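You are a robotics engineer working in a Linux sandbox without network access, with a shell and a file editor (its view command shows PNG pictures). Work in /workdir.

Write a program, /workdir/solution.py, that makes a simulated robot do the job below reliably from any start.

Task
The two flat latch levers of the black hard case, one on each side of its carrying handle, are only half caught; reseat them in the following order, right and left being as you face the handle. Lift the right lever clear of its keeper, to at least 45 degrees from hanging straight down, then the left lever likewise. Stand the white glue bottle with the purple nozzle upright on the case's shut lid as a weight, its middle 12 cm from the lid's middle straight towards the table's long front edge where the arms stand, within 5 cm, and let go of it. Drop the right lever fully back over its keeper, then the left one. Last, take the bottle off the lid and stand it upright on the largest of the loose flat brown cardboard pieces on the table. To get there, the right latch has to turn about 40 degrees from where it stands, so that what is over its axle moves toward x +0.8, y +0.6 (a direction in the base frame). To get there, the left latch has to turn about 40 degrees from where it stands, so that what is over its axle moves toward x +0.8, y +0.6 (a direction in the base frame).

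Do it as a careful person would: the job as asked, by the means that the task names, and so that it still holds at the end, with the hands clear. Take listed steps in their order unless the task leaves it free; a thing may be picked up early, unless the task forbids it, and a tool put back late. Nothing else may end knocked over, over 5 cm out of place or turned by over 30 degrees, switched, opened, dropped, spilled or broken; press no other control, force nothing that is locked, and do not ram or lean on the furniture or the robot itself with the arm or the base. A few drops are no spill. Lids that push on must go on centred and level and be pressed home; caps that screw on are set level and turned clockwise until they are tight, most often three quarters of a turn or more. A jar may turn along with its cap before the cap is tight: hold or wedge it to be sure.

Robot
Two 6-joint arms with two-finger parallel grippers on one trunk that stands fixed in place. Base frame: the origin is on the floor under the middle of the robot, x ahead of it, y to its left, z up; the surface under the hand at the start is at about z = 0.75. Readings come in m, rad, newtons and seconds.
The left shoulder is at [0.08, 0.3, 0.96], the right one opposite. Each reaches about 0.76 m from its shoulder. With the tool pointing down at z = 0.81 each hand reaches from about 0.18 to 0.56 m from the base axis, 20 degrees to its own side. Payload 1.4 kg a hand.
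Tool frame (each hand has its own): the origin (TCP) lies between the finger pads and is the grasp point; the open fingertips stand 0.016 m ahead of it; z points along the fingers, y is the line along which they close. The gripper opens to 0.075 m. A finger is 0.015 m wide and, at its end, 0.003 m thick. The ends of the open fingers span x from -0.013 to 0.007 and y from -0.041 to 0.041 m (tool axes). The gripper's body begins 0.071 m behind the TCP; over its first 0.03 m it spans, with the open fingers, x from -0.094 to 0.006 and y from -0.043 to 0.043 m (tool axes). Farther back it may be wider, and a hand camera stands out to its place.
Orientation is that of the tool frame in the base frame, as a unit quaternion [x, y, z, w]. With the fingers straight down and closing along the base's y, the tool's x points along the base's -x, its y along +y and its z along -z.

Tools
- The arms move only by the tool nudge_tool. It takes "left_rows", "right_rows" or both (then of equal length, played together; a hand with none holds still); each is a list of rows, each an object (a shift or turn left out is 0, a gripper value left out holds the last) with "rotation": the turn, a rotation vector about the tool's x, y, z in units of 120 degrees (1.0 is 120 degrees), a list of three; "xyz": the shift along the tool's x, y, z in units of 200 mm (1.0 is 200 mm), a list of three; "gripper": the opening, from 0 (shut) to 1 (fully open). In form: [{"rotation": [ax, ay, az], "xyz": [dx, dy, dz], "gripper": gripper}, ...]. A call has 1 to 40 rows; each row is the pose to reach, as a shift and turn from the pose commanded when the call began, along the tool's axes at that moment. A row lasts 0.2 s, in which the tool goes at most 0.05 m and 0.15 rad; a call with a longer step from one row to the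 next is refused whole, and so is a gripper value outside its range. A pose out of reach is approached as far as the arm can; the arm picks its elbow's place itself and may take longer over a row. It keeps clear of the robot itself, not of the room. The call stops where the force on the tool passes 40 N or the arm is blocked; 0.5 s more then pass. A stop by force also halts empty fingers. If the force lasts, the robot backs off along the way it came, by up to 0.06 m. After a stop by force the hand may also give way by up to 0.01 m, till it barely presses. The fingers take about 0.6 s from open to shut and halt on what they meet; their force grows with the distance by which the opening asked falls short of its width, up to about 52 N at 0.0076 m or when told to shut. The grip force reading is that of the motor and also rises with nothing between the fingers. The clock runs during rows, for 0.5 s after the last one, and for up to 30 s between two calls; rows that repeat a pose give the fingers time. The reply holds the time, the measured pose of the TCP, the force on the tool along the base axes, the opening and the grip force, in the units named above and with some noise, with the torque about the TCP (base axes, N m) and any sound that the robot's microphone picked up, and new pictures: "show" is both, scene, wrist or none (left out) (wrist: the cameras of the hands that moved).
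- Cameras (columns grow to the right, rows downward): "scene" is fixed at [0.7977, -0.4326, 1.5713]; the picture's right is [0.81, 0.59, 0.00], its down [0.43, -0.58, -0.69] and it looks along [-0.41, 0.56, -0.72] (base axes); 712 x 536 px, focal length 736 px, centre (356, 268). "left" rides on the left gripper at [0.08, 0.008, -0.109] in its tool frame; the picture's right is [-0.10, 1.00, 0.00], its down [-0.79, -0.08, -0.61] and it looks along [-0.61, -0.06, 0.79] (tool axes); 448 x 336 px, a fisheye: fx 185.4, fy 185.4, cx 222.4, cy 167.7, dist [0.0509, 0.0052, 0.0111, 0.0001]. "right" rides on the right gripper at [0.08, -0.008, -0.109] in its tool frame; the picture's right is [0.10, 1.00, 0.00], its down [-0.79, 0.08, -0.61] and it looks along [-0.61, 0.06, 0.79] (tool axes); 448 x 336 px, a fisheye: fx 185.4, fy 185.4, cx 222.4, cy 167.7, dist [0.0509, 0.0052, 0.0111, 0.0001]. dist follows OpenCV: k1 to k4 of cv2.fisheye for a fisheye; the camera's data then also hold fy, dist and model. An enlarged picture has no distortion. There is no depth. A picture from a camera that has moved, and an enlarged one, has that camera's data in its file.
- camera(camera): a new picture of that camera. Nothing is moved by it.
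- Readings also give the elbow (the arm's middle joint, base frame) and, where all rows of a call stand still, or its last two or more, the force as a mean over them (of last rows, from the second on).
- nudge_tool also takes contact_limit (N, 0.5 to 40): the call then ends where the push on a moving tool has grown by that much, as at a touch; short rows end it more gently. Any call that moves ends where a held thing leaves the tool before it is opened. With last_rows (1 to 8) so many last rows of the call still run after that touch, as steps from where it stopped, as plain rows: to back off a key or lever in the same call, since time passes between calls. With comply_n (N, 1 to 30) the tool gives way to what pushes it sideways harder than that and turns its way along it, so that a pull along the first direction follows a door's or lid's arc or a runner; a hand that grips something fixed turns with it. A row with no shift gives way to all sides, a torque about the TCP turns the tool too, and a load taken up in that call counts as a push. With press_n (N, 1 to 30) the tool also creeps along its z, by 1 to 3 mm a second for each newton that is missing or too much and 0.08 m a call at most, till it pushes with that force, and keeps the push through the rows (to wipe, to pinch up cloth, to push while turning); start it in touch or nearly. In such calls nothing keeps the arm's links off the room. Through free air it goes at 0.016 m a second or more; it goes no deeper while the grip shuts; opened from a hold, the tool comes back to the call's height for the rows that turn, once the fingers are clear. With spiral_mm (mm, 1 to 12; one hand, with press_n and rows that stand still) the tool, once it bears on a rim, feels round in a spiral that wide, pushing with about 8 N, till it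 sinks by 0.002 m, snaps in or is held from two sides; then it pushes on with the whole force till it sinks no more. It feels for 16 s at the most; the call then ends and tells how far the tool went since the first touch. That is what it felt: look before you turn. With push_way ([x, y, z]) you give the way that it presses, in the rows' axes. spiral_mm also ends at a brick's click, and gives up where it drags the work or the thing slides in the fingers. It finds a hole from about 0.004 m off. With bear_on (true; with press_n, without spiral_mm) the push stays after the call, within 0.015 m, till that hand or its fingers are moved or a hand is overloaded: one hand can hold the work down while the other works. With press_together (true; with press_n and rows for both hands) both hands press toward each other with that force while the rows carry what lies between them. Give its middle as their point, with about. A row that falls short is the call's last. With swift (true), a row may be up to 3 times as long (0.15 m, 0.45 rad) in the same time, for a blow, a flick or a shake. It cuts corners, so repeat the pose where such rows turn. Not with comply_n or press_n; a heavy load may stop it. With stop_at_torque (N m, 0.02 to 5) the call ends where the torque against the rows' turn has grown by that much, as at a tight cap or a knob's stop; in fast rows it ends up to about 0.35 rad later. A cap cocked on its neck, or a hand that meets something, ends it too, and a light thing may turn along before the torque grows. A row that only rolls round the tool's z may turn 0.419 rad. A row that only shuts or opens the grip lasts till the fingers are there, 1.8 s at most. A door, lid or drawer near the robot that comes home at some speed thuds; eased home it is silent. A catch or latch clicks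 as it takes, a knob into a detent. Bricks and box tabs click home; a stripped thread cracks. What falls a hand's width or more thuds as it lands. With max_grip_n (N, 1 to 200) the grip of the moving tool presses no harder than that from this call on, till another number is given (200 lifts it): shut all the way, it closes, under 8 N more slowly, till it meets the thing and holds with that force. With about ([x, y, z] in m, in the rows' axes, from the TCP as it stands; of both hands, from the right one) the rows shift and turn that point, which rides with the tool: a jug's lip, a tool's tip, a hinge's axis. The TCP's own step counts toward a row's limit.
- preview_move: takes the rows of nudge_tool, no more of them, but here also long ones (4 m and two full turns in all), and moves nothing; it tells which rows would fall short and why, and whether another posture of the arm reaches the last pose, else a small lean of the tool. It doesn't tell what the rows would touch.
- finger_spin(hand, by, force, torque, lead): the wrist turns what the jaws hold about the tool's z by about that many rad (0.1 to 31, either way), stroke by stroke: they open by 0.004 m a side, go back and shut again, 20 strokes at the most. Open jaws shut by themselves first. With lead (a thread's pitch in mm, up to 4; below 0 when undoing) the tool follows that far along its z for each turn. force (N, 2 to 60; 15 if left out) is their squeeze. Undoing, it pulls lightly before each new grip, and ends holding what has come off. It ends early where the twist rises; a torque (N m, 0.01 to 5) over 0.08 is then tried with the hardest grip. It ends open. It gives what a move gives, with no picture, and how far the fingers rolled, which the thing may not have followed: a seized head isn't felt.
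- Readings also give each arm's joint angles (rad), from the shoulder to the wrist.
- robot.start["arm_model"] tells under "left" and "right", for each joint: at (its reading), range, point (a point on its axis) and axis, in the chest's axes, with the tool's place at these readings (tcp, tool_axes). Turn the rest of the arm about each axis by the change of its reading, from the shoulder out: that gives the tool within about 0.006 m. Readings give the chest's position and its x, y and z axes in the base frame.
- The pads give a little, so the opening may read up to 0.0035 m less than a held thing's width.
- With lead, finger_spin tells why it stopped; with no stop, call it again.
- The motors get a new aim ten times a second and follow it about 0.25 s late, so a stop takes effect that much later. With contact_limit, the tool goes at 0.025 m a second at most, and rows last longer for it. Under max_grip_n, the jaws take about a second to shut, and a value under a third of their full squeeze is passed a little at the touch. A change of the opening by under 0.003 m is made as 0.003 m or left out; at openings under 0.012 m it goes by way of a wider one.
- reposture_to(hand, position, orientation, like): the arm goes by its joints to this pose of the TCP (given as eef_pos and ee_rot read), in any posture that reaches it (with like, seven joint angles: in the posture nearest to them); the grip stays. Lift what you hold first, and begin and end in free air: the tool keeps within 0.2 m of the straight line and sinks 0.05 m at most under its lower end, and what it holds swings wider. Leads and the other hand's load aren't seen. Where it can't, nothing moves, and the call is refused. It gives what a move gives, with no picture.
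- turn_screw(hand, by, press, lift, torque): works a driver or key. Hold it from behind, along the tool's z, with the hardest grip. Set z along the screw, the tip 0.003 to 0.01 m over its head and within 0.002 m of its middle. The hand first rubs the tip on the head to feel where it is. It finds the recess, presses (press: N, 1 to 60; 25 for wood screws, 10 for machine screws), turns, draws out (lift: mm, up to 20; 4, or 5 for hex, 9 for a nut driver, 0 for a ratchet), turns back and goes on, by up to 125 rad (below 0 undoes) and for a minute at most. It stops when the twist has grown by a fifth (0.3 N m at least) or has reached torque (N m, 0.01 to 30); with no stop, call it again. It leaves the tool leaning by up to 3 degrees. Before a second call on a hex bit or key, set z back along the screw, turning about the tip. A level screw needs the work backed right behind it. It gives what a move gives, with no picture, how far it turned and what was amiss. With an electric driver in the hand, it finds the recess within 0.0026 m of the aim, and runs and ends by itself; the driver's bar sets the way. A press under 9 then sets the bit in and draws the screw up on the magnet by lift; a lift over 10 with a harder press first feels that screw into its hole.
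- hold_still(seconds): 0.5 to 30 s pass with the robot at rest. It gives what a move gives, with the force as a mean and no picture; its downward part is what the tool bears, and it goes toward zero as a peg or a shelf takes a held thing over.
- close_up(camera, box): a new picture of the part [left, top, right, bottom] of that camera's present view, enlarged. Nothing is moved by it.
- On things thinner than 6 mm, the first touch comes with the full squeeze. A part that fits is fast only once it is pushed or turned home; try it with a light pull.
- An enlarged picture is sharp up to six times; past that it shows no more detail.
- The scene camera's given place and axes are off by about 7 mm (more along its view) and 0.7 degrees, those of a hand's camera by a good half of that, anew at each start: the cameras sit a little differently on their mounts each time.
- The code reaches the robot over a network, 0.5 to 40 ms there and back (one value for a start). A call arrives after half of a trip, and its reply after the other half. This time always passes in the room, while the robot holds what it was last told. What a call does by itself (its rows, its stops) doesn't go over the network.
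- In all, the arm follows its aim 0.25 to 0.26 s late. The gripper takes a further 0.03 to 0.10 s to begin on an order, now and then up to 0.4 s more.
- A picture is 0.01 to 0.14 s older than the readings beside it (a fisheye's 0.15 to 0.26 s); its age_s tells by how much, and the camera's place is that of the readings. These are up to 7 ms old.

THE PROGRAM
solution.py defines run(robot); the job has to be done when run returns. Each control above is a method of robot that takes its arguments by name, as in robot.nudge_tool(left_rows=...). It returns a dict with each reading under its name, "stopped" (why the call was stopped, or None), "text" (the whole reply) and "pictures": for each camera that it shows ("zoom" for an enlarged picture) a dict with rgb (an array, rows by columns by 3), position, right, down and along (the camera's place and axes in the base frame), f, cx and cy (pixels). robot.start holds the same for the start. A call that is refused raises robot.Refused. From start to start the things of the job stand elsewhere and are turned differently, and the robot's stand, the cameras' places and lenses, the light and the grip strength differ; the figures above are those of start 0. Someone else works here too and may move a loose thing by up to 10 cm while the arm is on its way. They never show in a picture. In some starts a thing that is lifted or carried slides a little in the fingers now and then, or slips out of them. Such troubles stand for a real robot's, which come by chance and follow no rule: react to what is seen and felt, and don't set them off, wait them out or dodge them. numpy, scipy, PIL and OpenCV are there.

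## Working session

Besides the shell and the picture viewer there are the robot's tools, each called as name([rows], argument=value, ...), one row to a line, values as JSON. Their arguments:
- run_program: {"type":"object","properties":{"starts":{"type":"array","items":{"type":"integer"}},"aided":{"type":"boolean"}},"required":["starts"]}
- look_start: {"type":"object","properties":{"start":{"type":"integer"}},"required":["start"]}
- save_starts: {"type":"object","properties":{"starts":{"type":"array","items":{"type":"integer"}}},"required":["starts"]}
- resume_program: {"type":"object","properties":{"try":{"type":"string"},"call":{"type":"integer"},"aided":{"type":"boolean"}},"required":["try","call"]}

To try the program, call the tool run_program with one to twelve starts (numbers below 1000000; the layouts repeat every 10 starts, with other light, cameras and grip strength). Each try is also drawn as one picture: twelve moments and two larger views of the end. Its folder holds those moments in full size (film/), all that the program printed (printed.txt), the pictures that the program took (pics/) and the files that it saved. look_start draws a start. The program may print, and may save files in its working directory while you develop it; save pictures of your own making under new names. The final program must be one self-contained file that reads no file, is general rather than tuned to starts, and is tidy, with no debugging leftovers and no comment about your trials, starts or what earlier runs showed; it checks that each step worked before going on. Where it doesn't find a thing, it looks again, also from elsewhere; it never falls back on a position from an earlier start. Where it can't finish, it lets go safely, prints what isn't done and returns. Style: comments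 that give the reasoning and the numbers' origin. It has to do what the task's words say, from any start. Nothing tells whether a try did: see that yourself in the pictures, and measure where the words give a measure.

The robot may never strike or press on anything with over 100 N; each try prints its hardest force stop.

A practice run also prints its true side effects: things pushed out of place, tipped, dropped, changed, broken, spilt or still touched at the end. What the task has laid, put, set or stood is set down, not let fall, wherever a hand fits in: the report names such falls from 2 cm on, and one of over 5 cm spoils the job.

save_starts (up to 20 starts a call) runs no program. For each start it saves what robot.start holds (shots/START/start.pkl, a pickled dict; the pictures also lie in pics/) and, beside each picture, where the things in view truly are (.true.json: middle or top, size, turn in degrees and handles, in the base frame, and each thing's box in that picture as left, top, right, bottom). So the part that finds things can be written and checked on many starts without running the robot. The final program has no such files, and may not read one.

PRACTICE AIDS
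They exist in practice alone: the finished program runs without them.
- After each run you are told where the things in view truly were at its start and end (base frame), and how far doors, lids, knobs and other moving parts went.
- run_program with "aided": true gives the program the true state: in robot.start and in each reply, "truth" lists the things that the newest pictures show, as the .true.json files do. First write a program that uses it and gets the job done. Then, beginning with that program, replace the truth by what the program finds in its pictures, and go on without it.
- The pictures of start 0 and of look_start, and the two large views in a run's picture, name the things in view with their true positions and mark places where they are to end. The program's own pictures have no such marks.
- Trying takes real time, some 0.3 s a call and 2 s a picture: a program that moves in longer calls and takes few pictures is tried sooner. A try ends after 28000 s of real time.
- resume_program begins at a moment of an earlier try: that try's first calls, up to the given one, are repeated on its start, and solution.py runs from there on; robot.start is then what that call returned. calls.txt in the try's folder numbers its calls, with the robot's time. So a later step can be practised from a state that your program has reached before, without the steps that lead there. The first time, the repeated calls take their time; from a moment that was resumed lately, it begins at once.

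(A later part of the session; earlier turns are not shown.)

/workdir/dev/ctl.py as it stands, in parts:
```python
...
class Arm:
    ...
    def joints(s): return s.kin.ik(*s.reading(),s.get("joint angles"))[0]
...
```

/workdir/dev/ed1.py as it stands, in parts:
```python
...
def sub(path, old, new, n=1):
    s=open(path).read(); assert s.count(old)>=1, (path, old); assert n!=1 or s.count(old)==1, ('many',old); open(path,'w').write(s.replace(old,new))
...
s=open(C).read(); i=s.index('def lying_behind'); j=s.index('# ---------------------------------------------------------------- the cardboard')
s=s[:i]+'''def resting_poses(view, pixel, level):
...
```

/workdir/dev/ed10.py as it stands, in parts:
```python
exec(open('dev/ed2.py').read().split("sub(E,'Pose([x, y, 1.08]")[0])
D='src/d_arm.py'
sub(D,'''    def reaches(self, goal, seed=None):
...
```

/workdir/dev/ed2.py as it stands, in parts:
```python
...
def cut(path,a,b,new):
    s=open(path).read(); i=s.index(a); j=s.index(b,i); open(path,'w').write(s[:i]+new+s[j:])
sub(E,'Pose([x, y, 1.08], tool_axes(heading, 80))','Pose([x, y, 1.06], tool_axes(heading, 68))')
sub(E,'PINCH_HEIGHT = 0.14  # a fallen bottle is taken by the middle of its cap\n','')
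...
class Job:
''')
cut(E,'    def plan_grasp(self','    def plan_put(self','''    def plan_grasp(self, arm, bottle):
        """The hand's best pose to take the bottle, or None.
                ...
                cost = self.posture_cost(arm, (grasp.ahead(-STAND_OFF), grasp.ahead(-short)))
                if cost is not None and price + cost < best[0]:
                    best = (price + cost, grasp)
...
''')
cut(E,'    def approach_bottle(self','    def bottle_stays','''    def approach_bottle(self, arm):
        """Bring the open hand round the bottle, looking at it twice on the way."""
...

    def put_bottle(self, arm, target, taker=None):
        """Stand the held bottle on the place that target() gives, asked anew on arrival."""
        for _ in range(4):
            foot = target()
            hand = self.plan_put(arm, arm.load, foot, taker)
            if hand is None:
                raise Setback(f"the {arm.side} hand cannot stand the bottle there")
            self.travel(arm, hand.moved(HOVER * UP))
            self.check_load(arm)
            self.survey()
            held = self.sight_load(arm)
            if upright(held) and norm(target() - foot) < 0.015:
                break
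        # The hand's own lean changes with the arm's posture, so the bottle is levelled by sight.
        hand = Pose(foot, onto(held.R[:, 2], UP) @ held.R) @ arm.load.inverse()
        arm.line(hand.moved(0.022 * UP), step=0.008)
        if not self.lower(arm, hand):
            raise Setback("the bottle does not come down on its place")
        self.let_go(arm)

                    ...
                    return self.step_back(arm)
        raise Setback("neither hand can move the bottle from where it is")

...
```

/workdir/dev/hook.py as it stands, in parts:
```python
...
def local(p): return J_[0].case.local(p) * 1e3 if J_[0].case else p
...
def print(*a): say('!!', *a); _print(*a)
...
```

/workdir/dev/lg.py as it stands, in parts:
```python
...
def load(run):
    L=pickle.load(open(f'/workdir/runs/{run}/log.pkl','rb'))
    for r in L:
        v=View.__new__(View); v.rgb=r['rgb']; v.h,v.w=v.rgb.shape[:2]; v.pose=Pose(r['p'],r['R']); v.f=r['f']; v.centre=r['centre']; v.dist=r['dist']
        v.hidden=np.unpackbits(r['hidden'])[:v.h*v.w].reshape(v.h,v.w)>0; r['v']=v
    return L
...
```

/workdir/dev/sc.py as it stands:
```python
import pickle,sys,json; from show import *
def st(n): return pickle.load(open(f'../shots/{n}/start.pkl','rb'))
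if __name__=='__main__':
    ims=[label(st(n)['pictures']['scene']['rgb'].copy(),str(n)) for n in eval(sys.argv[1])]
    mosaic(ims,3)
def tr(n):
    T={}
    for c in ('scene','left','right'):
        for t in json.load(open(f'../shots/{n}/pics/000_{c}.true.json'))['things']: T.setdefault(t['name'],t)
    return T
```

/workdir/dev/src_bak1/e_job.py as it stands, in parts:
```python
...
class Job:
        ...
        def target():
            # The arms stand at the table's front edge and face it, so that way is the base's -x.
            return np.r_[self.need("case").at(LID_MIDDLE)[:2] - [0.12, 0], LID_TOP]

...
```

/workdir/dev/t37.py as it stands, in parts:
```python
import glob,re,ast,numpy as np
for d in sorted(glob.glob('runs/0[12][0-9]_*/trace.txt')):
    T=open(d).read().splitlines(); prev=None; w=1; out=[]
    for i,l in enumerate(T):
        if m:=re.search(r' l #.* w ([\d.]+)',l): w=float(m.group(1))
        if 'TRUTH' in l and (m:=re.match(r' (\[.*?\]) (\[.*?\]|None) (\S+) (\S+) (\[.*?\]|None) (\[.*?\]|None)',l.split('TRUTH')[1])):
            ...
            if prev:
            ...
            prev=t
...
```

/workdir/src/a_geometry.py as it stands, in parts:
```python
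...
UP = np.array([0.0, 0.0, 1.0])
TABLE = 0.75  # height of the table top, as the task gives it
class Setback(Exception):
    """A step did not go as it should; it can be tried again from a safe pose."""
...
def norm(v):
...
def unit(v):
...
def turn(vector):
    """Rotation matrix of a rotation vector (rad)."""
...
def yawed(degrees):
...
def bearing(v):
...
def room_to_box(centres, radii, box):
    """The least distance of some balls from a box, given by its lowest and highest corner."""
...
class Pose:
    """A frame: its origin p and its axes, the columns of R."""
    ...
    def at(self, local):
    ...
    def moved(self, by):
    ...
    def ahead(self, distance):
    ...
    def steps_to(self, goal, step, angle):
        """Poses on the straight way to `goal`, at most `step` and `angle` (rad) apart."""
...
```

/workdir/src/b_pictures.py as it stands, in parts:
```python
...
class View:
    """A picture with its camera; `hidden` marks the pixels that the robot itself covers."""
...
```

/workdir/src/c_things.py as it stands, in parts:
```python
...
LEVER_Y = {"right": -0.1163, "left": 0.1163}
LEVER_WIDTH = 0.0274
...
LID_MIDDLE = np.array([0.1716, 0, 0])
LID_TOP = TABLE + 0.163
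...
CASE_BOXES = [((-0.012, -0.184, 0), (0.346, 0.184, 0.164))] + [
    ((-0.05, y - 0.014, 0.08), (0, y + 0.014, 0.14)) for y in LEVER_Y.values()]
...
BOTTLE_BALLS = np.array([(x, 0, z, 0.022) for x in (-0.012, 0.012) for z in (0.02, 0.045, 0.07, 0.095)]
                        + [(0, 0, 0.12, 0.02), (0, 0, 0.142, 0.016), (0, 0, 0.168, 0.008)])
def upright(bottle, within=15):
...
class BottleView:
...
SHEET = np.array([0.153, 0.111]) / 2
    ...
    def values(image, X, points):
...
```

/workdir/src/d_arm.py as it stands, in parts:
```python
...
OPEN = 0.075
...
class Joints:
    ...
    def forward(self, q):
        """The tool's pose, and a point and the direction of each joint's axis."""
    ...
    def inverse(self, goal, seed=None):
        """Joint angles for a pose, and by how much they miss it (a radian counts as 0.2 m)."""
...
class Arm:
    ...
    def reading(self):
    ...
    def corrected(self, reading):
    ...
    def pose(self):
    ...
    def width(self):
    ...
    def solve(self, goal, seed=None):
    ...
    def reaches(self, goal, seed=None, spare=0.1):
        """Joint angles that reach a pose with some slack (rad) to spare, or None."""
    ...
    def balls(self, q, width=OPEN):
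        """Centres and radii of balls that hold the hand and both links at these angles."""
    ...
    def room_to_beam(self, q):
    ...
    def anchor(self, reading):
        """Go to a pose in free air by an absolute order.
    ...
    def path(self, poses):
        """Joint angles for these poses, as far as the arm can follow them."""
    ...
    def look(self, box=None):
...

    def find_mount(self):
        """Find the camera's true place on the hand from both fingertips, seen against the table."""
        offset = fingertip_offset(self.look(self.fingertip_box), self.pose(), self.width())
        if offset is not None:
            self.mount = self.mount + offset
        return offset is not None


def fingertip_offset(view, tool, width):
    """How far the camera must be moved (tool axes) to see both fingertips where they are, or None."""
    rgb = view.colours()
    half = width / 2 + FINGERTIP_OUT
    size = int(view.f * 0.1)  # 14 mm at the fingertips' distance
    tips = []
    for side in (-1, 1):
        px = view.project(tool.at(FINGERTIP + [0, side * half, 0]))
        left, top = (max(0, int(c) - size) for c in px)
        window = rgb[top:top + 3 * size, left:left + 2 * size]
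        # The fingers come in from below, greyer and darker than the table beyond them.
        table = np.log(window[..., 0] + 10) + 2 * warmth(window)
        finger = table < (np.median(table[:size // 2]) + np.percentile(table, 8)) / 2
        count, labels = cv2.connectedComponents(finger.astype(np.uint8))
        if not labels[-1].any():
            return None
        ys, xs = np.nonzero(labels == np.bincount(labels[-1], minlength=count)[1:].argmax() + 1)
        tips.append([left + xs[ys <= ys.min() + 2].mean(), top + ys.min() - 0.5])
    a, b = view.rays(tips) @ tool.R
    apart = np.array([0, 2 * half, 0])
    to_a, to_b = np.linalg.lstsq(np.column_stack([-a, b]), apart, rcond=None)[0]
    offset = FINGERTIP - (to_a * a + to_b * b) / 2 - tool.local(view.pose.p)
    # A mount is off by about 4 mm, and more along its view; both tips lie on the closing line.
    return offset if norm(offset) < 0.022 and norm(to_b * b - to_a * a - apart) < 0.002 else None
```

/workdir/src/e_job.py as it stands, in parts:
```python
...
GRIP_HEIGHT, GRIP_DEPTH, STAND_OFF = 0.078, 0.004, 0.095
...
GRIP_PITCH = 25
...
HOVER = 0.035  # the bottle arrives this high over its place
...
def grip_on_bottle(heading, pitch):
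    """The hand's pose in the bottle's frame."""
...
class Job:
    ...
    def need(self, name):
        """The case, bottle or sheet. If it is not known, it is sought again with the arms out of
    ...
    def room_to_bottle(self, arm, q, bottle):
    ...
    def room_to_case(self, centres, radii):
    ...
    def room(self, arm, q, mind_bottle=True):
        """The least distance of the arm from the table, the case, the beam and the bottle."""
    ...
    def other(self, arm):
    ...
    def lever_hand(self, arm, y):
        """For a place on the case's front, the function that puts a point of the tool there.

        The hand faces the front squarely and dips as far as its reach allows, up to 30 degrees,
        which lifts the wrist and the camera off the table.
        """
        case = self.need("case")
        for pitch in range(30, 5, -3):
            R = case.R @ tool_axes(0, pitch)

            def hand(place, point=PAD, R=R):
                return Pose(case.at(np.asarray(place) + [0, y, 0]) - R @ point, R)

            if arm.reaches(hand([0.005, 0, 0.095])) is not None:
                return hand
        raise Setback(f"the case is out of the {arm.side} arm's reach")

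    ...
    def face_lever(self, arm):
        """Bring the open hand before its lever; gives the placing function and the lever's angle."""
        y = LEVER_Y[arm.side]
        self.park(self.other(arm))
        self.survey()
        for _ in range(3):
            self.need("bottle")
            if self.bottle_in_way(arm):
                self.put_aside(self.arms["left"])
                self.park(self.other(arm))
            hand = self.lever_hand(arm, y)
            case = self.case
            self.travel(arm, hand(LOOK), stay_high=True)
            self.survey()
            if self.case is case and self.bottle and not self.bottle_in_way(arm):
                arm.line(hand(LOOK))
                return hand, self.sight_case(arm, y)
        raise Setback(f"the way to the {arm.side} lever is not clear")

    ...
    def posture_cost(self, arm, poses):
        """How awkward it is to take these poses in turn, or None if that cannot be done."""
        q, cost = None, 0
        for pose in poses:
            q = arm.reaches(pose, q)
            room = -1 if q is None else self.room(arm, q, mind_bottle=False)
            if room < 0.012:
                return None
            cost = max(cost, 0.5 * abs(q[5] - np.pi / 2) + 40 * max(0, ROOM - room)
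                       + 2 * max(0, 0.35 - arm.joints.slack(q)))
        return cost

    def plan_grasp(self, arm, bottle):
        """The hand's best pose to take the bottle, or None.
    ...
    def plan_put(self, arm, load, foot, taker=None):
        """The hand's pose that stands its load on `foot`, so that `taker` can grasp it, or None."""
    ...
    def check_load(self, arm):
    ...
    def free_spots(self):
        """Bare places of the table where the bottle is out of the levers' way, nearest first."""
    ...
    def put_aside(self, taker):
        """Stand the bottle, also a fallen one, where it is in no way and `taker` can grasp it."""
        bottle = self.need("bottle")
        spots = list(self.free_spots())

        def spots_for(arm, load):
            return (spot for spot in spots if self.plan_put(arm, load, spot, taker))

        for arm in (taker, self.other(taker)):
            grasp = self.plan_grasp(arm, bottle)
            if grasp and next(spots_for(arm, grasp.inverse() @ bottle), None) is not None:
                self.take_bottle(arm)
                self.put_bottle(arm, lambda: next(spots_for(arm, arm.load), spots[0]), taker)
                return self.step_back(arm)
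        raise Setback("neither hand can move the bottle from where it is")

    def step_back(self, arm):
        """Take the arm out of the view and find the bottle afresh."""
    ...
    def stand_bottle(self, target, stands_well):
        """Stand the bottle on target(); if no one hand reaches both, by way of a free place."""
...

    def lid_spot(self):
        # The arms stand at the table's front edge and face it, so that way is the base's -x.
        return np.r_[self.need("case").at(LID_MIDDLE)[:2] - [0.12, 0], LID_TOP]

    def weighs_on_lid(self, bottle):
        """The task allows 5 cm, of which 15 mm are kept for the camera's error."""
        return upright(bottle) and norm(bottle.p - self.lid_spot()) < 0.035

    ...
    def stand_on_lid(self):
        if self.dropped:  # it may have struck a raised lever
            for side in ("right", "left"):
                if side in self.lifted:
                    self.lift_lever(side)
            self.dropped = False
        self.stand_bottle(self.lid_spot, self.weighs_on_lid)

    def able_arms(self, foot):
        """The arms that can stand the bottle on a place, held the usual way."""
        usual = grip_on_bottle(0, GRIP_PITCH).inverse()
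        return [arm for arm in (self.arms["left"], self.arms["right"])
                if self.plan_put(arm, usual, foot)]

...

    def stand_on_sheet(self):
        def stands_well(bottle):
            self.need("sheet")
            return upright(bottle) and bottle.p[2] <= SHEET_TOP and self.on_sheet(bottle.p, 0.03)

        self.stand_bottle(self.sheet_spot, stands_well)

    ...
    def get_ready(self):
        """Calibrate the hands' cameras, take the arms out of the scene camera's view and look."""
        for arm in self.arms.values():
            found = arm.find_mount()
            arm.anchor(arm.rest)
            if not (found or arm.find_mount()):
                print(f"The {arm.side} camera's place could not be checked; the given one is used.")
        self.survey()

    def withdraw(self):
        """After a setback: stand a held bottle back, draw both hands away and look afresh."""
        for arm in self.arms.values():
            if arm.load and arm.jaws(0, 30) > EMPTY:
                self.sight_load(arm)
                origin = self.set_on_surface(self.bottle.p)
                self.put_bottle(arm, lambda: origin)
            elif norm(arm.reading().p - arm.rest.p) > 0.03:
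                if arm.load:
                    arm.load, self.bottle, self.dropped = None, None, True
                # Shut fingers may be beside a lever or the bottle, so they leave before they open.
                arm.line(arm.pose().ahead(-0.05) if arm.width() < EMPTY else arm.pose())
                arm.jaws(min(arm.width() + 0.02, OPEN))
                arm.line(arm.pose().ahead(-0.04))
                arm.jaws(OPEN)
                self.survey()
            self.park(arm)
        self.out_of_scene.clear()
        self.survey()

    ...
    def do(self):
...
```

```bash
cd /workdir; python3 dev/sm.py 026 | sed 's/ hover.* lev/ lev/'; for d in runs/026_*; do grep -h "felt" $d/trace.txt | tr '\n' ' '; done; echo; n=$(grep -n "held thing left" runs/026_start1001/trace.txt | head -1 | cut -d: -f1); sed -n "$((n-5)),$((n+45))p" runs/026_start1001/trace.txt | sed 's/nose \[[^]]*\] //; s/  */ /g; s/\[ /[/g; s/\[0.37, 0.197.*//' | grep -v "\] bottle" | cut -c1-150; grep mount runs/026_start8918/trace.txt
```

```text
026_start1001 LCtlpLtlpSStlWptlp front min 0.60 bottle .84,.88,.92,.93,.93,.92 lev 24,20,20,52,24,22,58,52,0,56,10
    up [51.3, 58.8] lid miss 5 mm max tilt 3 end [-0.0, -0.0, 0.2] sheet miss 3 mm sheets 1
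    !! Setback in 'stand the bottle on the cardboard': stopped in row 5 (left hand): the held thing left the tool
026_start2342 LLtlpSStlp front min 0.66 bottle .82,.90 lev 24,22,22,56,24,22,58,58,8,58,8
    up [56.7, 60.2] lid miss 7 mm max tilt 3 end [-0.0, -0.0, 0.2] sheet miss 7 mm sheets 1
026_start4564 LLtlpSStlp front min 0.64 bottle .81,.91,.91 lev 24,24,22,60,22,22,62,58,10,60,8
    up [56.3, 64.0] lid miss 23 mm max tilt 4 end [-0.0, -0.0, 0.2] sheet miss 7 mm sheets 1
026_start6786 LLtlpSStlp front min 0.66 bottle .85,.90,.87 lev 24,24,22,56,24,24,60,54,10,58,10
    up [56.3, 61.6] lid miss 17 mm max tilt 2 end [-0.0, -0.0, 0.2] sheet miss 4 mm sheets 1
026_start8918 LLtlpSStlp front min 0.63 bottle .84,.93,.93 lev 26,24,22,60,24,22,56,58,10,54,10
    up [57.3, 56.2] lid miss 11 mm max tilt 2 end [0.0, 0.0, 0.2] sheet miss 7 mm sheets 1
    !! The left camera's place could not be checked; the given one is used.
026_start30473 LLtlpSStlp front min 0.67 bottle .92,.84,.95,.90 lev 26,24,22,60,22,22,60,58,10,58,8
    up [60.1, 60.5] lid miss 5 mm max tilt 4 end [-0.0, -0.0, 0.2] sheet miss 6 mm sheets 1
026_start55605 LLtlpSStlp front min 0.65 bottle .90,.87,.93,.89 lev 24,24,22,60,24,22,58,60,8,56,8
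    up [60.1, 59.0] lid miss 8 mm max tilt 2 end [-0.0, -0.0, 0.2] sheet miss 6 mm sheets 1
026_start70897 LLtlpSStlp front min 0.66 bottle .82,.89 lev 22,24,22,54,24,22,56,52,8,54,10
    up [52.7, 56.6] lid miss 5 mm max tilt 3 end [-0.0, -0.0, 0.2] sheet miss 3 mm sheets 1
026_start91029 LLtlpSStlp front min 0.65 bottle .83,.95 lev 24,24,22,56,24,22,58,58,10,56,8
    up [56.4, 58.7] lid miss 5 mm max tilt 2 end [0.0, -0.0, 0.2] sheet miss 2 mm sheets 1
026_start101130 LCtlpLtlpSStlp front min 0.61 bottle .87,.81,.81,.80,.92,.85 lev 24,24,22,56,24,24,58,56,10,56,10
    up [56.0, 58.8] lid miss 5 mm max tilt 3 end [-0.0, -0.0, 0.2] sheet miss 2 mm sheets 1
   felt 59.1    felt 62.7    felt 61.4    felt 63.8    felt 63.3    felt 64.4    felt 62.7    felt 63.9    felt 62.5    felt 66.9    felt 61.2    felt 64.3    felt 63.9    felt 64.5    felt 60.0    felt 60.4    felt 62.6    felt 61.7    felt 60.5    felt 62.3 
 bias left [7.8 7.6 1.3] [-1.9 -1.6 3.2]
 l #153 t 247.2 p [703. 200. 991.] lag [-1.8 2.2 4.8] F [-10.7, 3.0, -0.7] w 0.0746 0.0 
 TRUTH [0.0, -0.0, 0.2] [0.694, 0.193, 0.998] -13.0 0 
 l #154 t 249.6 p [705. 200. 992.] lag [-0.6 2.4 5.3] F [-4.4, 0.5, 0.0] w 0.0414 29.1 
 TRUTH [0.0, 0.0, 0.2] [0.692, 0.193, 0.998] -10.0 1 
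 l #155 t 251.6 p [710. 201. 1046.] lag [0. 0. 0.] F [5.4, -2.0, 2.6] w 0.0277 28.0 stopped in row 5 (left hand): the held thing left the tool; the co
!! Setback in 'stand the bottle on the cardboard': stopped in row 5 (left hand): the held thing left the tool
>> withdraw t 251.6 call 155
 l #156 t 252.4 p [710. 201. 1046.] lag [0. -0.1 -0.3] F [-0.3, 0.1, 1.0] w 0.0277 27.4 
>> put_bottle left t 252.4 call 157
 TRUTH [0.0, 0.0, 0.2] [0.691, 0.192, 1.035] -11.0 2 
 l #158 t 255.2 p [709. 199. 1084.] lag [-5.4 1.7 -24. ] F [1.5, -0.5, -1.9] w 0.0277 27.6 
 survey case [681. 100. 750.] 34 bottle [701. 200. 913.] -8 sheet [374. 204. 753.] 109
 TRUTH [0.0, 0.0, 0.2] [0.69, 0.191, 1.007] -11.0 3 
 l #161 t 257.1 p [710. 199. 1057.] lag [-3.1 -0.8 -46.7] F [13.7, -1.8, 1.1] w 0.0277 27.0 
>> lower left t 257.1 call 161
 TRUTH [0.0, 0.0, 0.2] [0.692, 0.191, 0.998] -11.0 1 
 l #162 t 258.3 p [710. 200. 1048.] lag [-3.9 -1.2 -32.6] F [1.1, 0.5, -1.1] w 0.0277 27.9 
 TRUTH [0.0, 0.0, 0.2] [0.693, 0.191, 0.998] -11.0 1 
 l #163 t 259.3 p [710. 198. 1046.] lag [0.6 -0.9 -0.8] F [0.4, -0.5, 1.3] w 0.0277 27.4 
 l #164 t 260.1 p [710. 199. 1046.] lag [0. 1.1 -0.1] F [-5.2, 0.6, -1.6] w 0.0277 27.5 
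 TRUTH [0.0, 0.0, 0.2] [0.693, 0.192, 0.997] -11.0 0 
 l #165 t 261.2 p [710. 199. 1045.] lag [-0.3 1. -0.5] F [-2.0, -0.1, -0.7] w 0.075 0.1 
 l #166 t 263.4 p [623. 215. 1077.] lag [1.9 -1.3 -5.1] F [9.7, -0.8, 2.6] w 0.075 0.1 
 l #167 t 269.0 p [246. 509. 1003.] lag [0.5 0.5 1.1] F [1.1, 1.4, 1.6] w 0.075 0.0 
 survey case [681. 100. 750.] 34 bottle [700. 199. 913.] -10 sheet [377. 206. 753.] -70
>> stand_bottle t 269.8 call 169
 survey case [681. 100. 750.] 34 bottle [700. 199. 913.] -10 sheet [377. 206. 753.] -68
>> take_bottle left t 269.8 call 170
 l #171 t 275.9 p [619. 213. 1032.] lag [-2.4 3.1 2. ] F [-3.6, -0.4, -0.2] w 0.075 0.2 
 survey case [681. 100. 750.] 34 bottle [700. 199. 913.] -10 sheet [377. 207. 753.] -69
 l #173 t 277.1 p [619. 215. 1032.] lag [-0.2 0.3 0.7] F [2.3, 0.2, 1.8] w 0.075 0.0 
 [52] best_of 0.93 [699.7 198. 914. ] up 1.0
 bias left [7.6 8.3 0.3] [-1.9 -1.6 3.3]
 l #175 t 279.4 p [654. 207. 1014.] lag [-1.4 2.8 3.5] F [-9.1, 1.0, -1.1] w 0.075 0.1 
   mount right True [ 3.1  2.8 -4.3]
   mount left False [0. 0. 0.]
   mount left False [0. 0. 0.]
```

```bash
cd /workdir; python3 dev/t37.py | grep 026 | cut -c1-230; grep -n "survey\|TRUTH\|>>" runs/026_start101130/trace.txt | head -14 | cut -c1-140; cd dev; python3 lg.py 026_start8918 "[0,1,2]" 3
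```

```text
1:      TRUTH [19.6, 19.6, 0.4] [0.47, -0.139, 0.837] -101.0 0 [0.305, 0.034, 0.751] [0.769, 0.142, 0.898]
6:   survey case [625.  50. 750.] 35 bottle [ 472. -134.  750.] 76 sheet [308.  37. 753.] -23
7:>> meet_case t 2.6 call 6
12:>> lift_lever right t 9.9 call 8
14:   survey case [625.  50. 750.] 35 bottle [ 472. -134.  750.] 76 sheet [304.  40. 753.] 157
15:>> put_aside left t 16.5 call 10
16:>> take_bottle left t 16.5 call 10
18:   survey case [625.  50. 750.] 35 bottle [ 472. -134.  750.] 76 sheet [303.  34. 753.] -21
30:      TRUTH [19.6, 19.6, 0.4] [0.472, -0.139, 0.838] -100.0 0 [0.305, 0.034, 0.751] [0.769, 0.142, 0.898]
32:      TRUTH [19.6, 19.6, 0.4] [0.471, -0.14, 0.861] -100.0 1 [0.305, 0.034, 0.751] [0.769, 0.142, 0.898]
34:>> put_bottle left left t 34.1 call 19
35:      TRUTH [19.6, 19.6, 0.4] [0.452, -0.105, 0.862] -58.0 3 [0.305, 0.034, 0.751] [0.769, 0.142, 0.898]
37:   survey case [625.  50. 750.] 35 bottle [ 472. -134.  750.] -92 sheet [303.  34. 753.] -21
45:      TRUTH [19.6, 19.6, 0.4] [0.445, -0.105, 0.851] -58.0 1 [0.305, 0.034, 0.751] [0.769, 0.142, 0.898]
```

View /workdir/view/a.png

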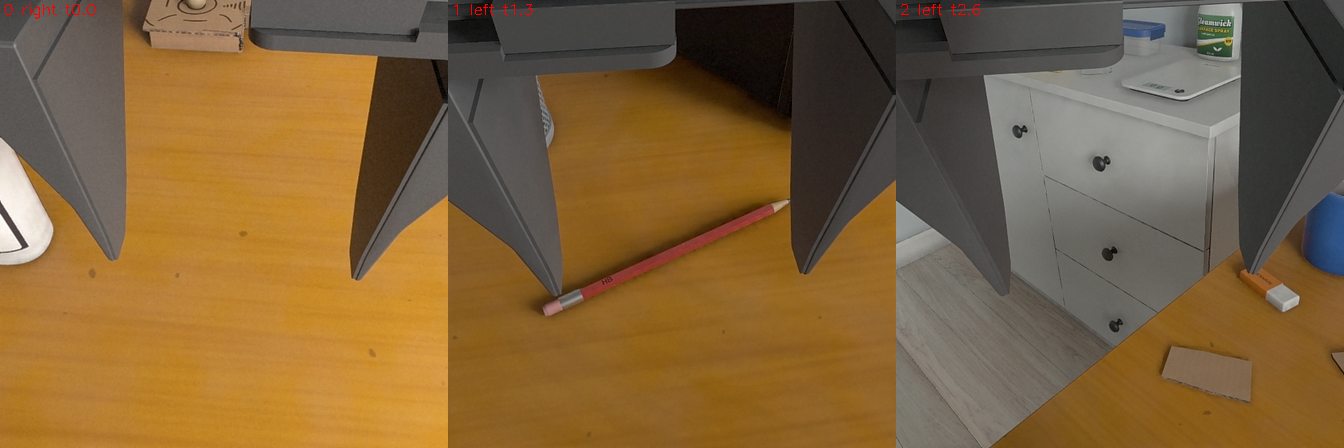

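```bash
cd /workdir; cat > dev/ed11.py <<'E'
exec(open('dev/ed2.py').read().split("sub(E,'Pose([x, y, 1.08]")[0])
D='src/d_arm.py'
cut(D,'''    def find_mount(self):''','''def fingertip_offset''','''    def find_mount(self):
        """Find the camera's true place on the hand from both fingertips, seen against the table.

        If something lies behind a fingertip in the picture, the hand rises a little to look again.
        """
        for rise in (0, 0.03, 0.03, 0.03):
            if rise:
                self.anchor(self.reading().moved(rise * UP))
            offset = fingertip_offset(self.look(self.fingertip_box), self.pose(), self.width())
            if offset is not None:
                self.mount = self.mount + offset
                return
        print(f"The {self.side} camera's place could not be checked; the given one is used.")


''')
cut(E,'''            found = arm.find_mount()''','''        self.survey()

    def withdraw''','''            arm.find_mount()
            arm.anchor(arm.rest)
''')
E
python3 dev/ed11.py; cat > dev/mock.py <<'E'
"""Kinematic stand-in: perfect sight, no physics. Finds planning dead ends and near collisions."""
from lg import *
from sc import st,tr
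from multiprocessing import Pool
import builtins,collections
S0=st(2)
flat=np.array([[0,0,1],[1,0,0],[0,1,0]],float)
class Rb:
    Refused=KeyError
    def __init__(s): s.start=S0
def setq(a,q):
    T=a.joints.forward(q)[0]; a.state=dict(a.state); a.q=q
    a.state.update({a.side+'_eef_pos':T.p,a.side+'_ee_rot':Rotation.from_matrix(T.R).as_quat(),a.side+'_joint angles':q,'text':''}); a.aim=T
class M(Job):
    def __init__(s,case,bottle,sheet,rng,move=0):
        super().__init__(Rb()); s.T=dict(case=case,bottle=bottle,sheet=sheet); s.log=[]; s.ang={'right':20,'left':20}; s.rng=rng; s.move=move; s.worst=(1,'')
        s.scene=View(S0['pictures']['scene']); s.scene.rgb=np.full_like(s.scene.rgb,(200,120,30)); s.what=''
        for a in s.arms.values():
            sh=rng.normal(size=3)*.008; tw=turn(rng.normal(size=3)*.03)
            def follow(path,push=None,trim=0,a=a,**o):
                for q in path:
                    c,r=a.balls(q,a.width()); room=[('table',(c[:,2]-r).min()-TABLE+(.012 if s.what=='lying' else 0))]
                    if s.what!='lever': room.append(('case',s.room_to_case(c,r)))
                    if not a.load and s.what not in('grasp','lying'): room.append(('bottle',s.room_to_bottle(a,q,s.T['bottle'])))
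                    if a.load:
                        L=a.corrected(a.joints.forward(q)[0])@a.load; room.append(('load-case',s.room_to_case(L.at(BOTTLE_BALLS[:,:3]),BOTTLE_BALLS[:,3])+.01))
                    room.append(('beam',a.room_to_beam(q)))
                    k,v=min(room,key=lambda x:x[1]); s.worst=min(s.worst,(v,k+' '+s.what+' '+a.side))
                setq(a,np.array(path[-1]))
                if a.load: s.T['bottle']=a.pose()@a.load
                if 'width' in o: a.state[a.side+'_width']=o['width']
            def jaws(w,f=30,a=a):
                if w==0: w={'lever':LEVER_WIDTH if f==6 else 0,'grasp':.041,'lying':.029}.get(s.what,a.width())
                a.state=dict(a.state); a.state[a.side+'_width']=w; return w
            def line(goal,step=.02,a=a,**o):
                P=a.pose().steps_to(goal,step,.08); p=a.path(P); a.follow(p,**o)
                if norm(a.pose().p-goal.p)>.004: s.log.append('short %s %s %d'%(s.what,a.side,1e3*norm(a.pose().p-goal.p)))
            a.follow=follow; a.jaws=jaws; a.line=line; a.find_mount=lambda:None; a.true=(sh,tw)
            a.anchor=lambda r,a=a:(setq(a,a.joints.inverse(r)[0]),setattr(a,'aim_known',True))
    def survey(s):
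        s.case,s.sheet=s.T['case'],s.T['sheet']
        if not any(a.load for a in s.arms.values()): s.bottle=s.T['bottle']
    def fix(s,a): a.shift,a.twist=a.true
    def sight_case(s,a,y,*r):
        s.fix(a)
        if s.what=='lever' and a.width()==OPEN and s.shutting: a.clicked=True; return 5
        return s.ang[a.side]
    shutting=False
    def face_lever(s,a):
        s.what=''; r=super().face_lever(a); s.what='lever'; return r
    def travel(s,a,g,**k):
        w,s.what=s.what,''
        try: super().travel(a,g,**k)
        finally: s.what=w
    def raise_pinched(s,a,*r): x=super().raise_pinched(a,*r); s.ang[a.side]=x; return x
    def shut_lever(s,side):
        s.shutting=True
        try: super().shut_lever(side)
        finally: s.shutting=False
    def sight_bottle(s,a,b,r): s.fix(a); a.correct=lambda *x:None; return b
    def take_bottle(s,a): s.log.append('take'+a.side[0]); s.what='grasp' if upright(s.T['bottle']) else 'lying'; super().take_bottle(a)
    def sight_load(s,a): return a.pose()@a.load
    def lower(s,a,h): a.line(h); return True
    def let_go(s,a): s.what='grasp'; b=a.pose()@a.load; super().let_go(a); s.T['bottle']=s.bottle or b
def layout(seed,wide=1,lying=False):
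    rng=np.random.default_rng(seed)
    while True:
        sh=np.r_[rng.choice([0,.05,-.05] if wide>1 else [0,0,.05]),rng.choice([0,.05,-.05]),0]
        h=35+(wide>1)*rng.uniform(-10,10); case=Pose(np.array([.769,.142,.75])+sh-yawed(h)@LID_MIDDLE,yawed(h))
        def off(r): a=rng.uniform(0,6.3); return np.r_[np.cos(a),np.sin(a),0]*r*np.sqrt(rng.uniform())
        b=Pose(np.array([.47,-.11,.75])+sh+off(.06)+off(.1)*(wide>0),yawed(rng.uniform(0,180)))
        S=Pose(np.array([.345,.09,.753])+sh+off(.085)+off(.1)*(wide>0),yawed(rng.uniform(0,180)))
        if lying: R=yawed(rng.uniform(0,360))@flat; b=Pose(np.array([.45,0,.771])+sh+off(.17)-R[:,2]*.0875,R)
        corners=S.at([(x*SHEET[0],y*SHEET[1],0) for x in (-1,0,1) for y in (-1,0,1)])
        box=CASE_BOXES[0]
        if room_to_box(case.local(b.at(BOTTLE_BALLS[:,:3])),BOTTLE_BALLS[:,3],box)>(0 if lying else .03) and room_to_box(case.local(corners),0,box)>.01 and S.p[0]>.27 and (lying or norm(S.p-b.p)>.12): return case,b,S,rng
def one(a):
    J=M(*layout(*a)); out=[]; globals()['print']=lambda *x:J.log.append(' '.join(map(str,x))); b=J.T['bottle']; t=time.time()
    try: J.do()
    except Exception as e:
        import traceback; J.log.append('CRASH '+traceback.format_exc()[-300:])
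    del globals()['print']
    return a,J.log,J.worst,np.round(J.T['case'].p*1e3)[:2],round(bearing(J.T['case'].R[:,0])),np.round(b.at([0,0,.0875])*1e3)[:2],round(bearing(b.R[:,0 if upright(b) else 2])),np.round(J.T['sheet'].p*1e3)[:2],time.time()-t
if __name__=='__main__':
    n,wide,lying=int(sys.argv[1]),int(sys.argv[2]),len(sys.argv)>3
    with Pool(2) as p: R=p.map(one,[(k,wide,lying) for k in range(n)])
    print('done',sum(r[1][-1]=='The job is done.' for r in R),'of',n,'takes',collections.Counter(sum(l.startswith('take') for l in r[1]) for r in R),'worst time %.0f'%max(r[-1] for r in R))
    k=0
    for r in R:
        L=[l[-75:] for l in r[1] if not l.startswith(('take','The job','Not done'))]
        if (L or r[2][0]<0) and k<22: k+=1; print(r[0][0],'OK ' if r[1][-1]=='The job is done.' else 'BAD',*r[3:8],'room %.0f %s'%(r[2][0]*1e3,r[2][1]),list(dict.fromkeys(L))[:2])
E
cd dev; time python3 mock.py 60 0
```

```text
The job is done.
The job is done.
The job is done.
The job is done.
The job is done.
The job is done.
The job is done.
The job is done.
The job is done.
The job is done.
The job is done.
The job is done.
The job is done.
The job is done.
The job is done.
The job is done.
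The job is done.
The job is done.
The job is done.
The job is done.
The job is done.
The job is done.
The job is done.
The job is done.
The job is done.
The job is done.
The job is done.
The job is done.
The job is done.
The job is done.
Setback in 'stand the bottle on the lid': neither hand reaches the bottle's place
Setback in 'stand the bottle on the lid': neither hand reaches the bottle's place
Setback in 'stand the bottle on the lid': neither hand reaches the bottle's place
Setback in 'stand the bottle on the lid': neither hand reaches the bottle's place
Setback in 'stand the bottle on the lid': neither hand reaches the bottle's place
Setback in 'stand the bottle on the lid': neither hand reaches the bottle's place
Setback in 'stand the bottle on the lid': neither hand reaches the bottle's place
Not done: stand the bottle on the lid; drop the right lever; drop the left lever; stand the bottle on the cardboard
The job is done.
The job is done.
The job is done.
The job is done.
The job is done.
The job is done.
The job is done.
The job is done.
The job is done.
The job is done.
The job is done.
The job is done.
The job is done.
The job is done.
The job is done.
The job is done.
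The job is done.
The job is done.
The job is done.
The job is done.
The job is done.
The job is done.
The job is done.
Setback in 'stand the bottle on the lid': neither hand reaches the bottle's place
Setback in 'stand the bottle on the lid': neither hand reaches the bottle's place
Setback in 'stand the bottle on the lid': neither hand reaches the bottle's place
Setback in 'stand the bottle on the lid': neither hand reaches the bottle's place
Setback in 'stand the bottle on the lid': neither hand reaches the bottle's place
Setback in 'stand the bottle on the lid': neither hand reaches the bottle's place
Setback in 'stand the bottle on the lid': neither hand reaches the bottle's place
Not done: stand the bottle on the lid; drop the right lever; drop the left lever; stand the bottle on the cardboard
The job is done.
The job is done.
The job is done.
The job is done.
Setback in 'stand the bottle on the lid': neither hand reaches the bottle's place
Setback in 'stand the bottle on the lid': neither hand reaches the bottle's place
Setback in 'stand the bottle on the lid': neither hand reaches the bottle's place
Setback in 'stand the bottle on the lid': neither hand reaches the bottle's place
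Setback in 'stand the bottle on the lid': neither hand reaches the bottle's place
Setback in 'stand the bottle on the lid': neither hand reaches the bottle's place
Setback in 'stand the bottle on the lid': neither hand reaches the bottle's place
Not done: stand the bottle on the lid; drop the right lever; drop the left lever; stand the bottle on the cardboardTraceback (most recent call last):
  File "/workdir/dev/mock.py", line 87, in <module>
    print('done',sum(r[1][-1]=='The job is done.' for r in R),'of',n,'takes',collections.Counter(sum(l.startswith('take') for l in r[1]) for r in R),'worst time %.0f'%max(r[-1] for r in R))
                 ~~~^^^^^^^^^^^^^^^^^^^^^^^^^^^^^^^^^^^^^^^^^
  File "/workdir/dev/mock.py", line 87, in <genexpr>
    print('done',sum(r[1][-1]=='The job is done.' for r in R),'of',n,'takes',collections.Counter(sum(l.startswith('take') for l in r[1]) for r in R),'worst time %.0f'%max(r[-1] for r in R))
                     ~~~~^^^^
IndexError: list index out of range

real	1m19.042s
user	2m32.949s
sys	0m0.155s
```

```bash
cd /workdir/dev; sed -i "s/globals()\['print'\]=/lg.print=/; s/del globals()\['print'\]/del lg.print/; s/^import builtins,collections/import collections,lg/" mock.py; time python3 mock.py 60 0 2>&1 | cut -c1-220
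```

```text
done 57 of 60 takes Counter({2: 41, 3: 16, 0: 2, 1: 1}) worst time 4
10 BAD [678.  -6.] 35 [ 531. -180.] 124 [426.  -6.] room 22 case  right ["k in 'stand the bottle on the lid': neither hand reaches the bottle's place"]
50 BAD [678.  -6.] 35 [ 464. -178.] 12 [345.  21.] room 22 case  right ["k in 'stand the bottle on the lid': neither hand reaches the bottle's place"]
55 BAD [678.  -6.] 35 [ 526. -132.] 127 [416.  33.] room 22 case  right ["k in 'stand the bottle on the lid': neither hand reaches the bottle's place"]
real	1m17.543s
user	2m28.992s
sys	0m0.135s
```

```bash
cd /workdir/dev; cat > t40.py <<'E'
from mock import *
J=M(*layout(0,0)); a=J.arms['left']; np.set_printoptions(precision=2)
for sh in ((0,0),(0,-.05),(.05,.05),(.06,.05),(.07,.045),(.05,0),(.05,-.05),(.03,-.04)):
    J.case=Pose(np.array([.6285,.0435,.75])+np.r_[sh,0],yawed(35)); row=[]
    for pitch in (25,19,10):
        h=J.plan_put(a,grip_on_bottle(0,pitch).inverse(),J.lid_spot()); row.append(h and a.solve(h.moved(HOVER*UP))[0][3].round(2))
    r=J.arms['right']
    try: H=J.lever_hand(r,LEVER_Y['right']); P=H([.005,0,.095]); x=(round(np.degrees(np.arcsin(-P.R[2,2]))),r.solve(P)[0][3].round(2))
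    except Setback: x=None
    print(sh,row,x)
E
python3 t40.py
```

```text
(0, 0) [np.float64(1.29), np.float64(1.33), np.float64(1.24)] (30, np.float64(1.02))
(0, -0.05) [np.float64(1.19), np.float64(1.17), np.float64(1.02)] (30, np.float64(1.15))
(0.05, 0.05) [np.float64(0.99), np.float64(1.1), np.float64(1.04)] (18, np.float64(0.57))
(0.06, 0.05) [np.float64(0.89), np.float64(1.01), np.float64(0.95)] (12, np.float64(0.6))
(0.07, 0.045) [np.float64(0.76), np.float64(0.9), np.float64(0.82)] (6, np.float64(0.57))
(0.05, 0) [np.float64(0.89), np.float64(0.95), np.float64(0.83)] (24, np.float64(0.61))
(0.05, -0.05) [np.float64(0.72), np.float64(0.99), np.float64(0.83)] (27, np.float64(0.68))
(0.03, -0.04) [np.float64(0.98), np.float64(0.98), np.float64(0.8)] (30, np.float64(0.81))
```

```bash
cd /workdir; cat > dev/ed12.py <<'E'
exec(open('dev/ed2.py').read().split("sub(E,'Pose([x, y, 1.08]")[0])
cut(E,'''    def plan_put(self''','''    def approach_bottle''','''    def plan_put(self, arm, load, spots, taker=None):
        """The hand's pose that stands its load on the first of these spots that it can, or None.

        If a `taker` is given, that arm must be able to grasp the bottle there.
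        """
        for spot in spots:
            outward = unit(spot - arm.joints.points[0])
            hands = [Pose(spot, yawed(yaw)) @ load.inverse() for yaw in range(0, 360, 10)]
            options = [(self.posture_cost(arm, (hand.moved(HOVER * UP), hand, hand.ahead(-STAND_OFF))), hand)
                       for hand in hands if hand.R[:, 2] @ outward > 0]
            for cost, hand in sorted(options, key=lambda option: option[0]):
                if cost < np.inf and (taker is None or self.plan_grasp(taker, hand @ load)):
                    return hand
        return None

''')
sub(E,'"""How awkward it is to take these poses in turn, or None if that cannot be done."""','"""How awkward it is to take these poses in turn; infinite if that cannot be done."""')
sub(E,'''            if room < 0.012:
                return None''','''            if room < 0.012:
                return np.inf''')
sub(E,'if cost is not None and price + cost < best[0]:','if price + cost < best[0]:')
cut(E,'''    def put_bottle(self''','''        # The hand's own lean''','''    def put_bottle(self, arm, target, taker=None):
        """Stand the held bottle on one of the spots that target() gives, asked anew on arrival."""
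        for _ in range(4):
            spots = target()
            hand = self.plan_put(arm, arm.load, spots, taker)
            if hand is None:
                raise Setback(f"the {arm.side} hand cannot stand the bottle there")
            foot = hand.at(arm.load.p)
            self.travel(arm, hand.moved(HOVER * UP))
            self.check_load(arm)
            self.survey()
            held = self.sight_load(arm)
            if upright(held, 10) and norm(target()[0] - spots[0]) < 0.015:
                break
''')
cut(E,'''        spots = list(self.free_spots())''','''        raise Setback("neither hand can move''','''        spots = list(self.free_spots())
        for arm in (taker, self.other(taker)):
            grasp = self.plan_grasp(arm, bottle)
            if grasp and self.plan_put(arm, grasp.inverse() @ bottle, spots, taker):
                self.take_bottle(arm)
                self.put_bottle(arm, lambda: spots, taker)
                return self.step_back(arm)
''')
cut(E,'''    def lid_spot(self):''','''    def weighs_on_lid''','''    def lid_spots(self):
        """The place asked for, then two a little nearer to the left shoulder."""
        # The arms stand at the table's front edge and face it, so that way is the base's -x.
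        spot = np.r_[self.need("case").at(LID_MIDDLE)[:2] - [0.12, 0], LID_TOP]
        nearer = unit((self.arms["left"].joints.points[0] - spot) * [1, 1, 0])
        return [spot + nearer * distance for distance in (0, 0.01, 0.02)]

''')
sub(E,'norm(bottle.p - self.lid_spot()) < 0.035','norm(bottle.p - self.lid_spots()[0]) < 0.035')
sub(E,'self.stand_bottle(self.lid_spot, ','self.stand_bottle(self.lid_spots, ')
cut(E,'''    def able_arms(self''','''    def stand_on_sheet''','''    def able_arms(self, spots):
        """The arms that can stand the bottle on one of these spots, held the usual way."""
        usual = grip_on_bottle(0, GRIP_PITCH).inverse()
        return [arm for arm in (self.arms["left"], self.arms["right"])
                if self.plan_put(arm, usual, spots)]

    def sheet_spots(self):
        """The sheet's middle, then places beside it that still leave the whole foot on the sheet."""
        sheet = self.need("sheet")
        places = product((0, 0.015, -0.015, 0.03, -0.03), (0, 0.012, -0.012))
        return [sheet.at([x, y, 0]) for x, y in sorted(places, key=norm)]

''')
sub(E,'self.stand_bottle(self.sheet_spot, ','self.stand_bottle(self.sheet_spots, ')
sub(E,'self.put_bottle(arm, lambda: origin)','self.put_bottle(arm, lambda: [origin])')
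sub(E,'''        for pitch in range(30, 5, -3):
            R = case.R''','''        for spare, pitch in product((0.1, -0.1), range(30, 5, -3)):
            R = case.R''')
sub(E,'if arm.reaches(hand([0.005, 0, 0.095])) is not None:','if arm.reaches(hand([0.005, 0, 0.095]), spare=spare) is not None:')
sub(E,'''                return hand, self.sight_case(arm, y)
''','''                angle = self.sight_case(arm, y)
                return self.lever_hand(arm, y), angle
''')
E
python3 dev/ed12.py; cd dev;  time python3 mock.py 100 1 2>&1 | cut -c1-220
```

```text
done 100 of 100 takes Counter({2: 58, 3: 42}) worst time 4
real	1m52.027s
user	3m36.295s
sys	0m0.151s
```

```bash
cd /workdir/dev;  time python3 mock.py 160 2 2>&1 | cut -c1-200
```

```text
done 133 of 160 takes Counter({3: 71, 2: 62, 0: 25, 1: 2}) worst time 9
1 BAD [696.  73.] 44 [531.  46.] 149 [427. 189.] room 1000  ["etback in 'find the case's front': the case is out of the right arm's reach"]
12 BAD [695.  23.] 44 [501. -48.] 121 [459. 139.] room 1000  ["Setback in 'find the case's front': the case is out of the left arm's reach"]
28 BAD [693. -24.] 43 [ 576. -153.] 158 [468. -34.] room 1000  ["Setback in 'find the case's front': the case is out of the left arm's reach"]
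32 BAD [694.  74.] 43 [449. -15.] 7 [410. 201.] room 1000  ["etback in 'find the case's front': the case is out of the right arm's reach"]
40 OK  [685. -16.] 39 [ 500. -255.] 86 [356.  63.] room 7 load-case grasp left ['short lever left 53']
41 BAD [688. -19.] 40 [ 593. -169.] 92 [295. -50.] room 1000  ["Setback in 'find the case's front': the case is out of the left arm's reach"]
44 BAD [695. -26.] 44 [ 547. -259.] 94 [424.  50.] room 1000  ["Setback in 'find the case's front': the case is out of the left arm's reach"]
62 BAD [687.  82.] 40 [ 494. -182.] 92 [458. 176.] room 25 case grasp right ["Setback in 'lift the right lever': the case is out of the right arm's reach"]
63 BAD [697.  71.] 45 [546.  20.] 66 [452. 190.] room 1000  ["etback in 'find the case's front': the case is out of the right arm's reach"]
68 BAD [691.  77.] 42 [ 581. -114.] 23 [347. 165.] room 1000  ["etback in 'find the case's front': the case is out of the right arm's reach"]
70 BAD [687.  83.] 39 [491. -75.] 37 [472. 154.] room 25 case  right ["Setback in 'lift the right lever': the case is out of the right arm's reach"]
76 BAD [697. -29.] 45 [ 549. -180.] 101 [409.  67.] room 1000  ["Setback in 'find the case's front': the case is out of the left arm's reach"]
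84 BAD [694. -25.] 43 [ 532. -131.] 117 [411.  45.] room 1000  ["Setback in 'find the case's front': the case is out of the left arm's reach"]
86 BAD [568. 110.] 29 [332. -19.] 173 [310. 212.] room 23 case  right ["d the bottle on the lid': neither hand can move the bottle from where it is"]
93 BAD [580.  -9.] 36 [ 370. -171.] 175 [322.  87.] room 22 case  right ["d the bottle on the lid': neither hand can move the bottle from where it is"]
95 BAD [694.  74.] 43 [467.  13.] 29 [365.  91.] room 1000  ["etback in 'find the case's front': the case is out of the right arm's reach"]
98 BAD [692. -23.] 42 [ 600. -115.] 50 [408.  77.] room 1000  ["Setback in 'find the case's front': the case is out of the left arm's reach"]
109 BAD [691.  78.] 42 [ 485. -121.] 27 [432. 139.] room 1000  ["etback in 'find the case's front': the case is out of the right arm's reach"]
116 BAD [645. -27.] 44 [ 577. -180.] 110 [374.  55.] room 1000  ["Setback in 'find the case's front': the case is out of the left arm's reach"]
117 BAD [696. -27.] 44 [595. -67.] 14 [404. -80.] room 1000  ["Setback in 'find the case's front': the case is out of the left arm's reach"]
118 BAD [695. -27.] 44 [ 496. -136.] 121 [466.  -2.] room 1000  ["Setback in 'find the case's front': the case is out of the left arm's reach"]
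119 BAD [687. -17.] 40 [ 531. -196.] 101 [495.  42.] room 1000  ["Setback in 'find the case's front': the case is out of the left arm's reach"]
real	3m18.738s
user	6m12.180s
sys	0m0.220s
```

```bash
cd /workdir/dev; cat > t41.py <<'E'
from lg import *
from sc import st,tr
from multiprocessing import Pool
class Rb: pass
rb=Rb(); rb.start=st(2); J=Job(rb); J.case=Pose([.6285,.0435,.75],yawed(35))
def f(a):
    x,y,yaw=a; b=Pose(np.array([x,y,.75]),yawed(yaw))
    if J.room_to_case(b.at(BOTTLE_BALLS[:,:3]),BOTTLE_BALLS[:,3])<-.003: return ' '
    if J.plan_grasp(J.arms['left'],b): return 'L'
    if J.plan_grasp(J.arms['right'],b): return 'r'
    return '.'
xs=np.arange(.28,.62,.04); ys=np.arange(.2,-.29,-.08); yaws=range(0,180,15)
with Pool(2) as p: r=np.array(p.map(f,list(product(xs,ys,yaws)))).reshape(len(xs),len(ys),-1)
print('     ',*['y=%5.2f      '%y for y in ys])
for x,row in zip(xs[::-1],r[::-1]): print('%.2f '%x,*['|'+''.join(c) for c in row])
E
time python3 t41.py
```

```text
      y= 0.20       y= 0.12       y= 0.04       y=-0.04       y=-0.12       y=-0.20       y=-0.28      
0.60  |             |             |             |LLLL......LL |LLLrrrrrLLLL |rrrrrrrLLLLL |rrrrrrrrrrrr
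0.56  |             |             |.LLLLr...... |LLLLrrrLLLLL |LLLLrrLLLLLL |LLrrrLLLLLLL |rrrrrrrrrrrr
0.52  |             |             |LLLLLrrrr... |LLLLLrLLLLLL |LLLLrLLLLLLL |LLrrLLLLLLLL |rrrrrrrrrrrr
0.48  |LLLL...LLLLL |LLLL....LLLL |LLLLLrrrLLLL |LLLLLLLLLLLL |LLLLLLLLLLLL |LLLLLLLLLLLL |LrrrrLLLLLLL
0.44  |LLLLLLLLLLLL |LLLLLLLLLLLL |LLLLLLLLLLLL |LLLLLLLLLLLL |LLLLLLLLLLLL |LLLLLLLLLLLL |LrrrLLLLLLLL
0.40  |LLLLLLLLLLLL |LLLLLLLLLLLL |LLLLLLLLLLLL |LLrLLLLLLLLL |LrLLLLLLLLLL |LrrLLLLLLLLL |LrrLLLLLLLLL
0.36  |.rrrrLLLLLLL |.rrrLLLLLLL. |.rrLLLLLLLL. |..LLLLLLLLLL |..LLLLLLLLLL |.rLLLLLLLLLL |.rrLLLLLLLLL
0.32  |..rrrrLLLLL. |..rrLLLLLLr. |..rLLLLLLLr. |..LLLLLLLLL. |..LLLLLLLLL. |..LLLLLLLLL. |..LLLLLLLLL.
0.28  |...rrrrrrrr. |...rLLLLLLr. |...LLLLLLLr. |..LLLLLLLL.. |.LLLLLLLLL.. |.LLLLLLLLL.. |..LLLLLLLL..
real	0m47.503s
user	1m32.669s
sys	0m0.043s
```

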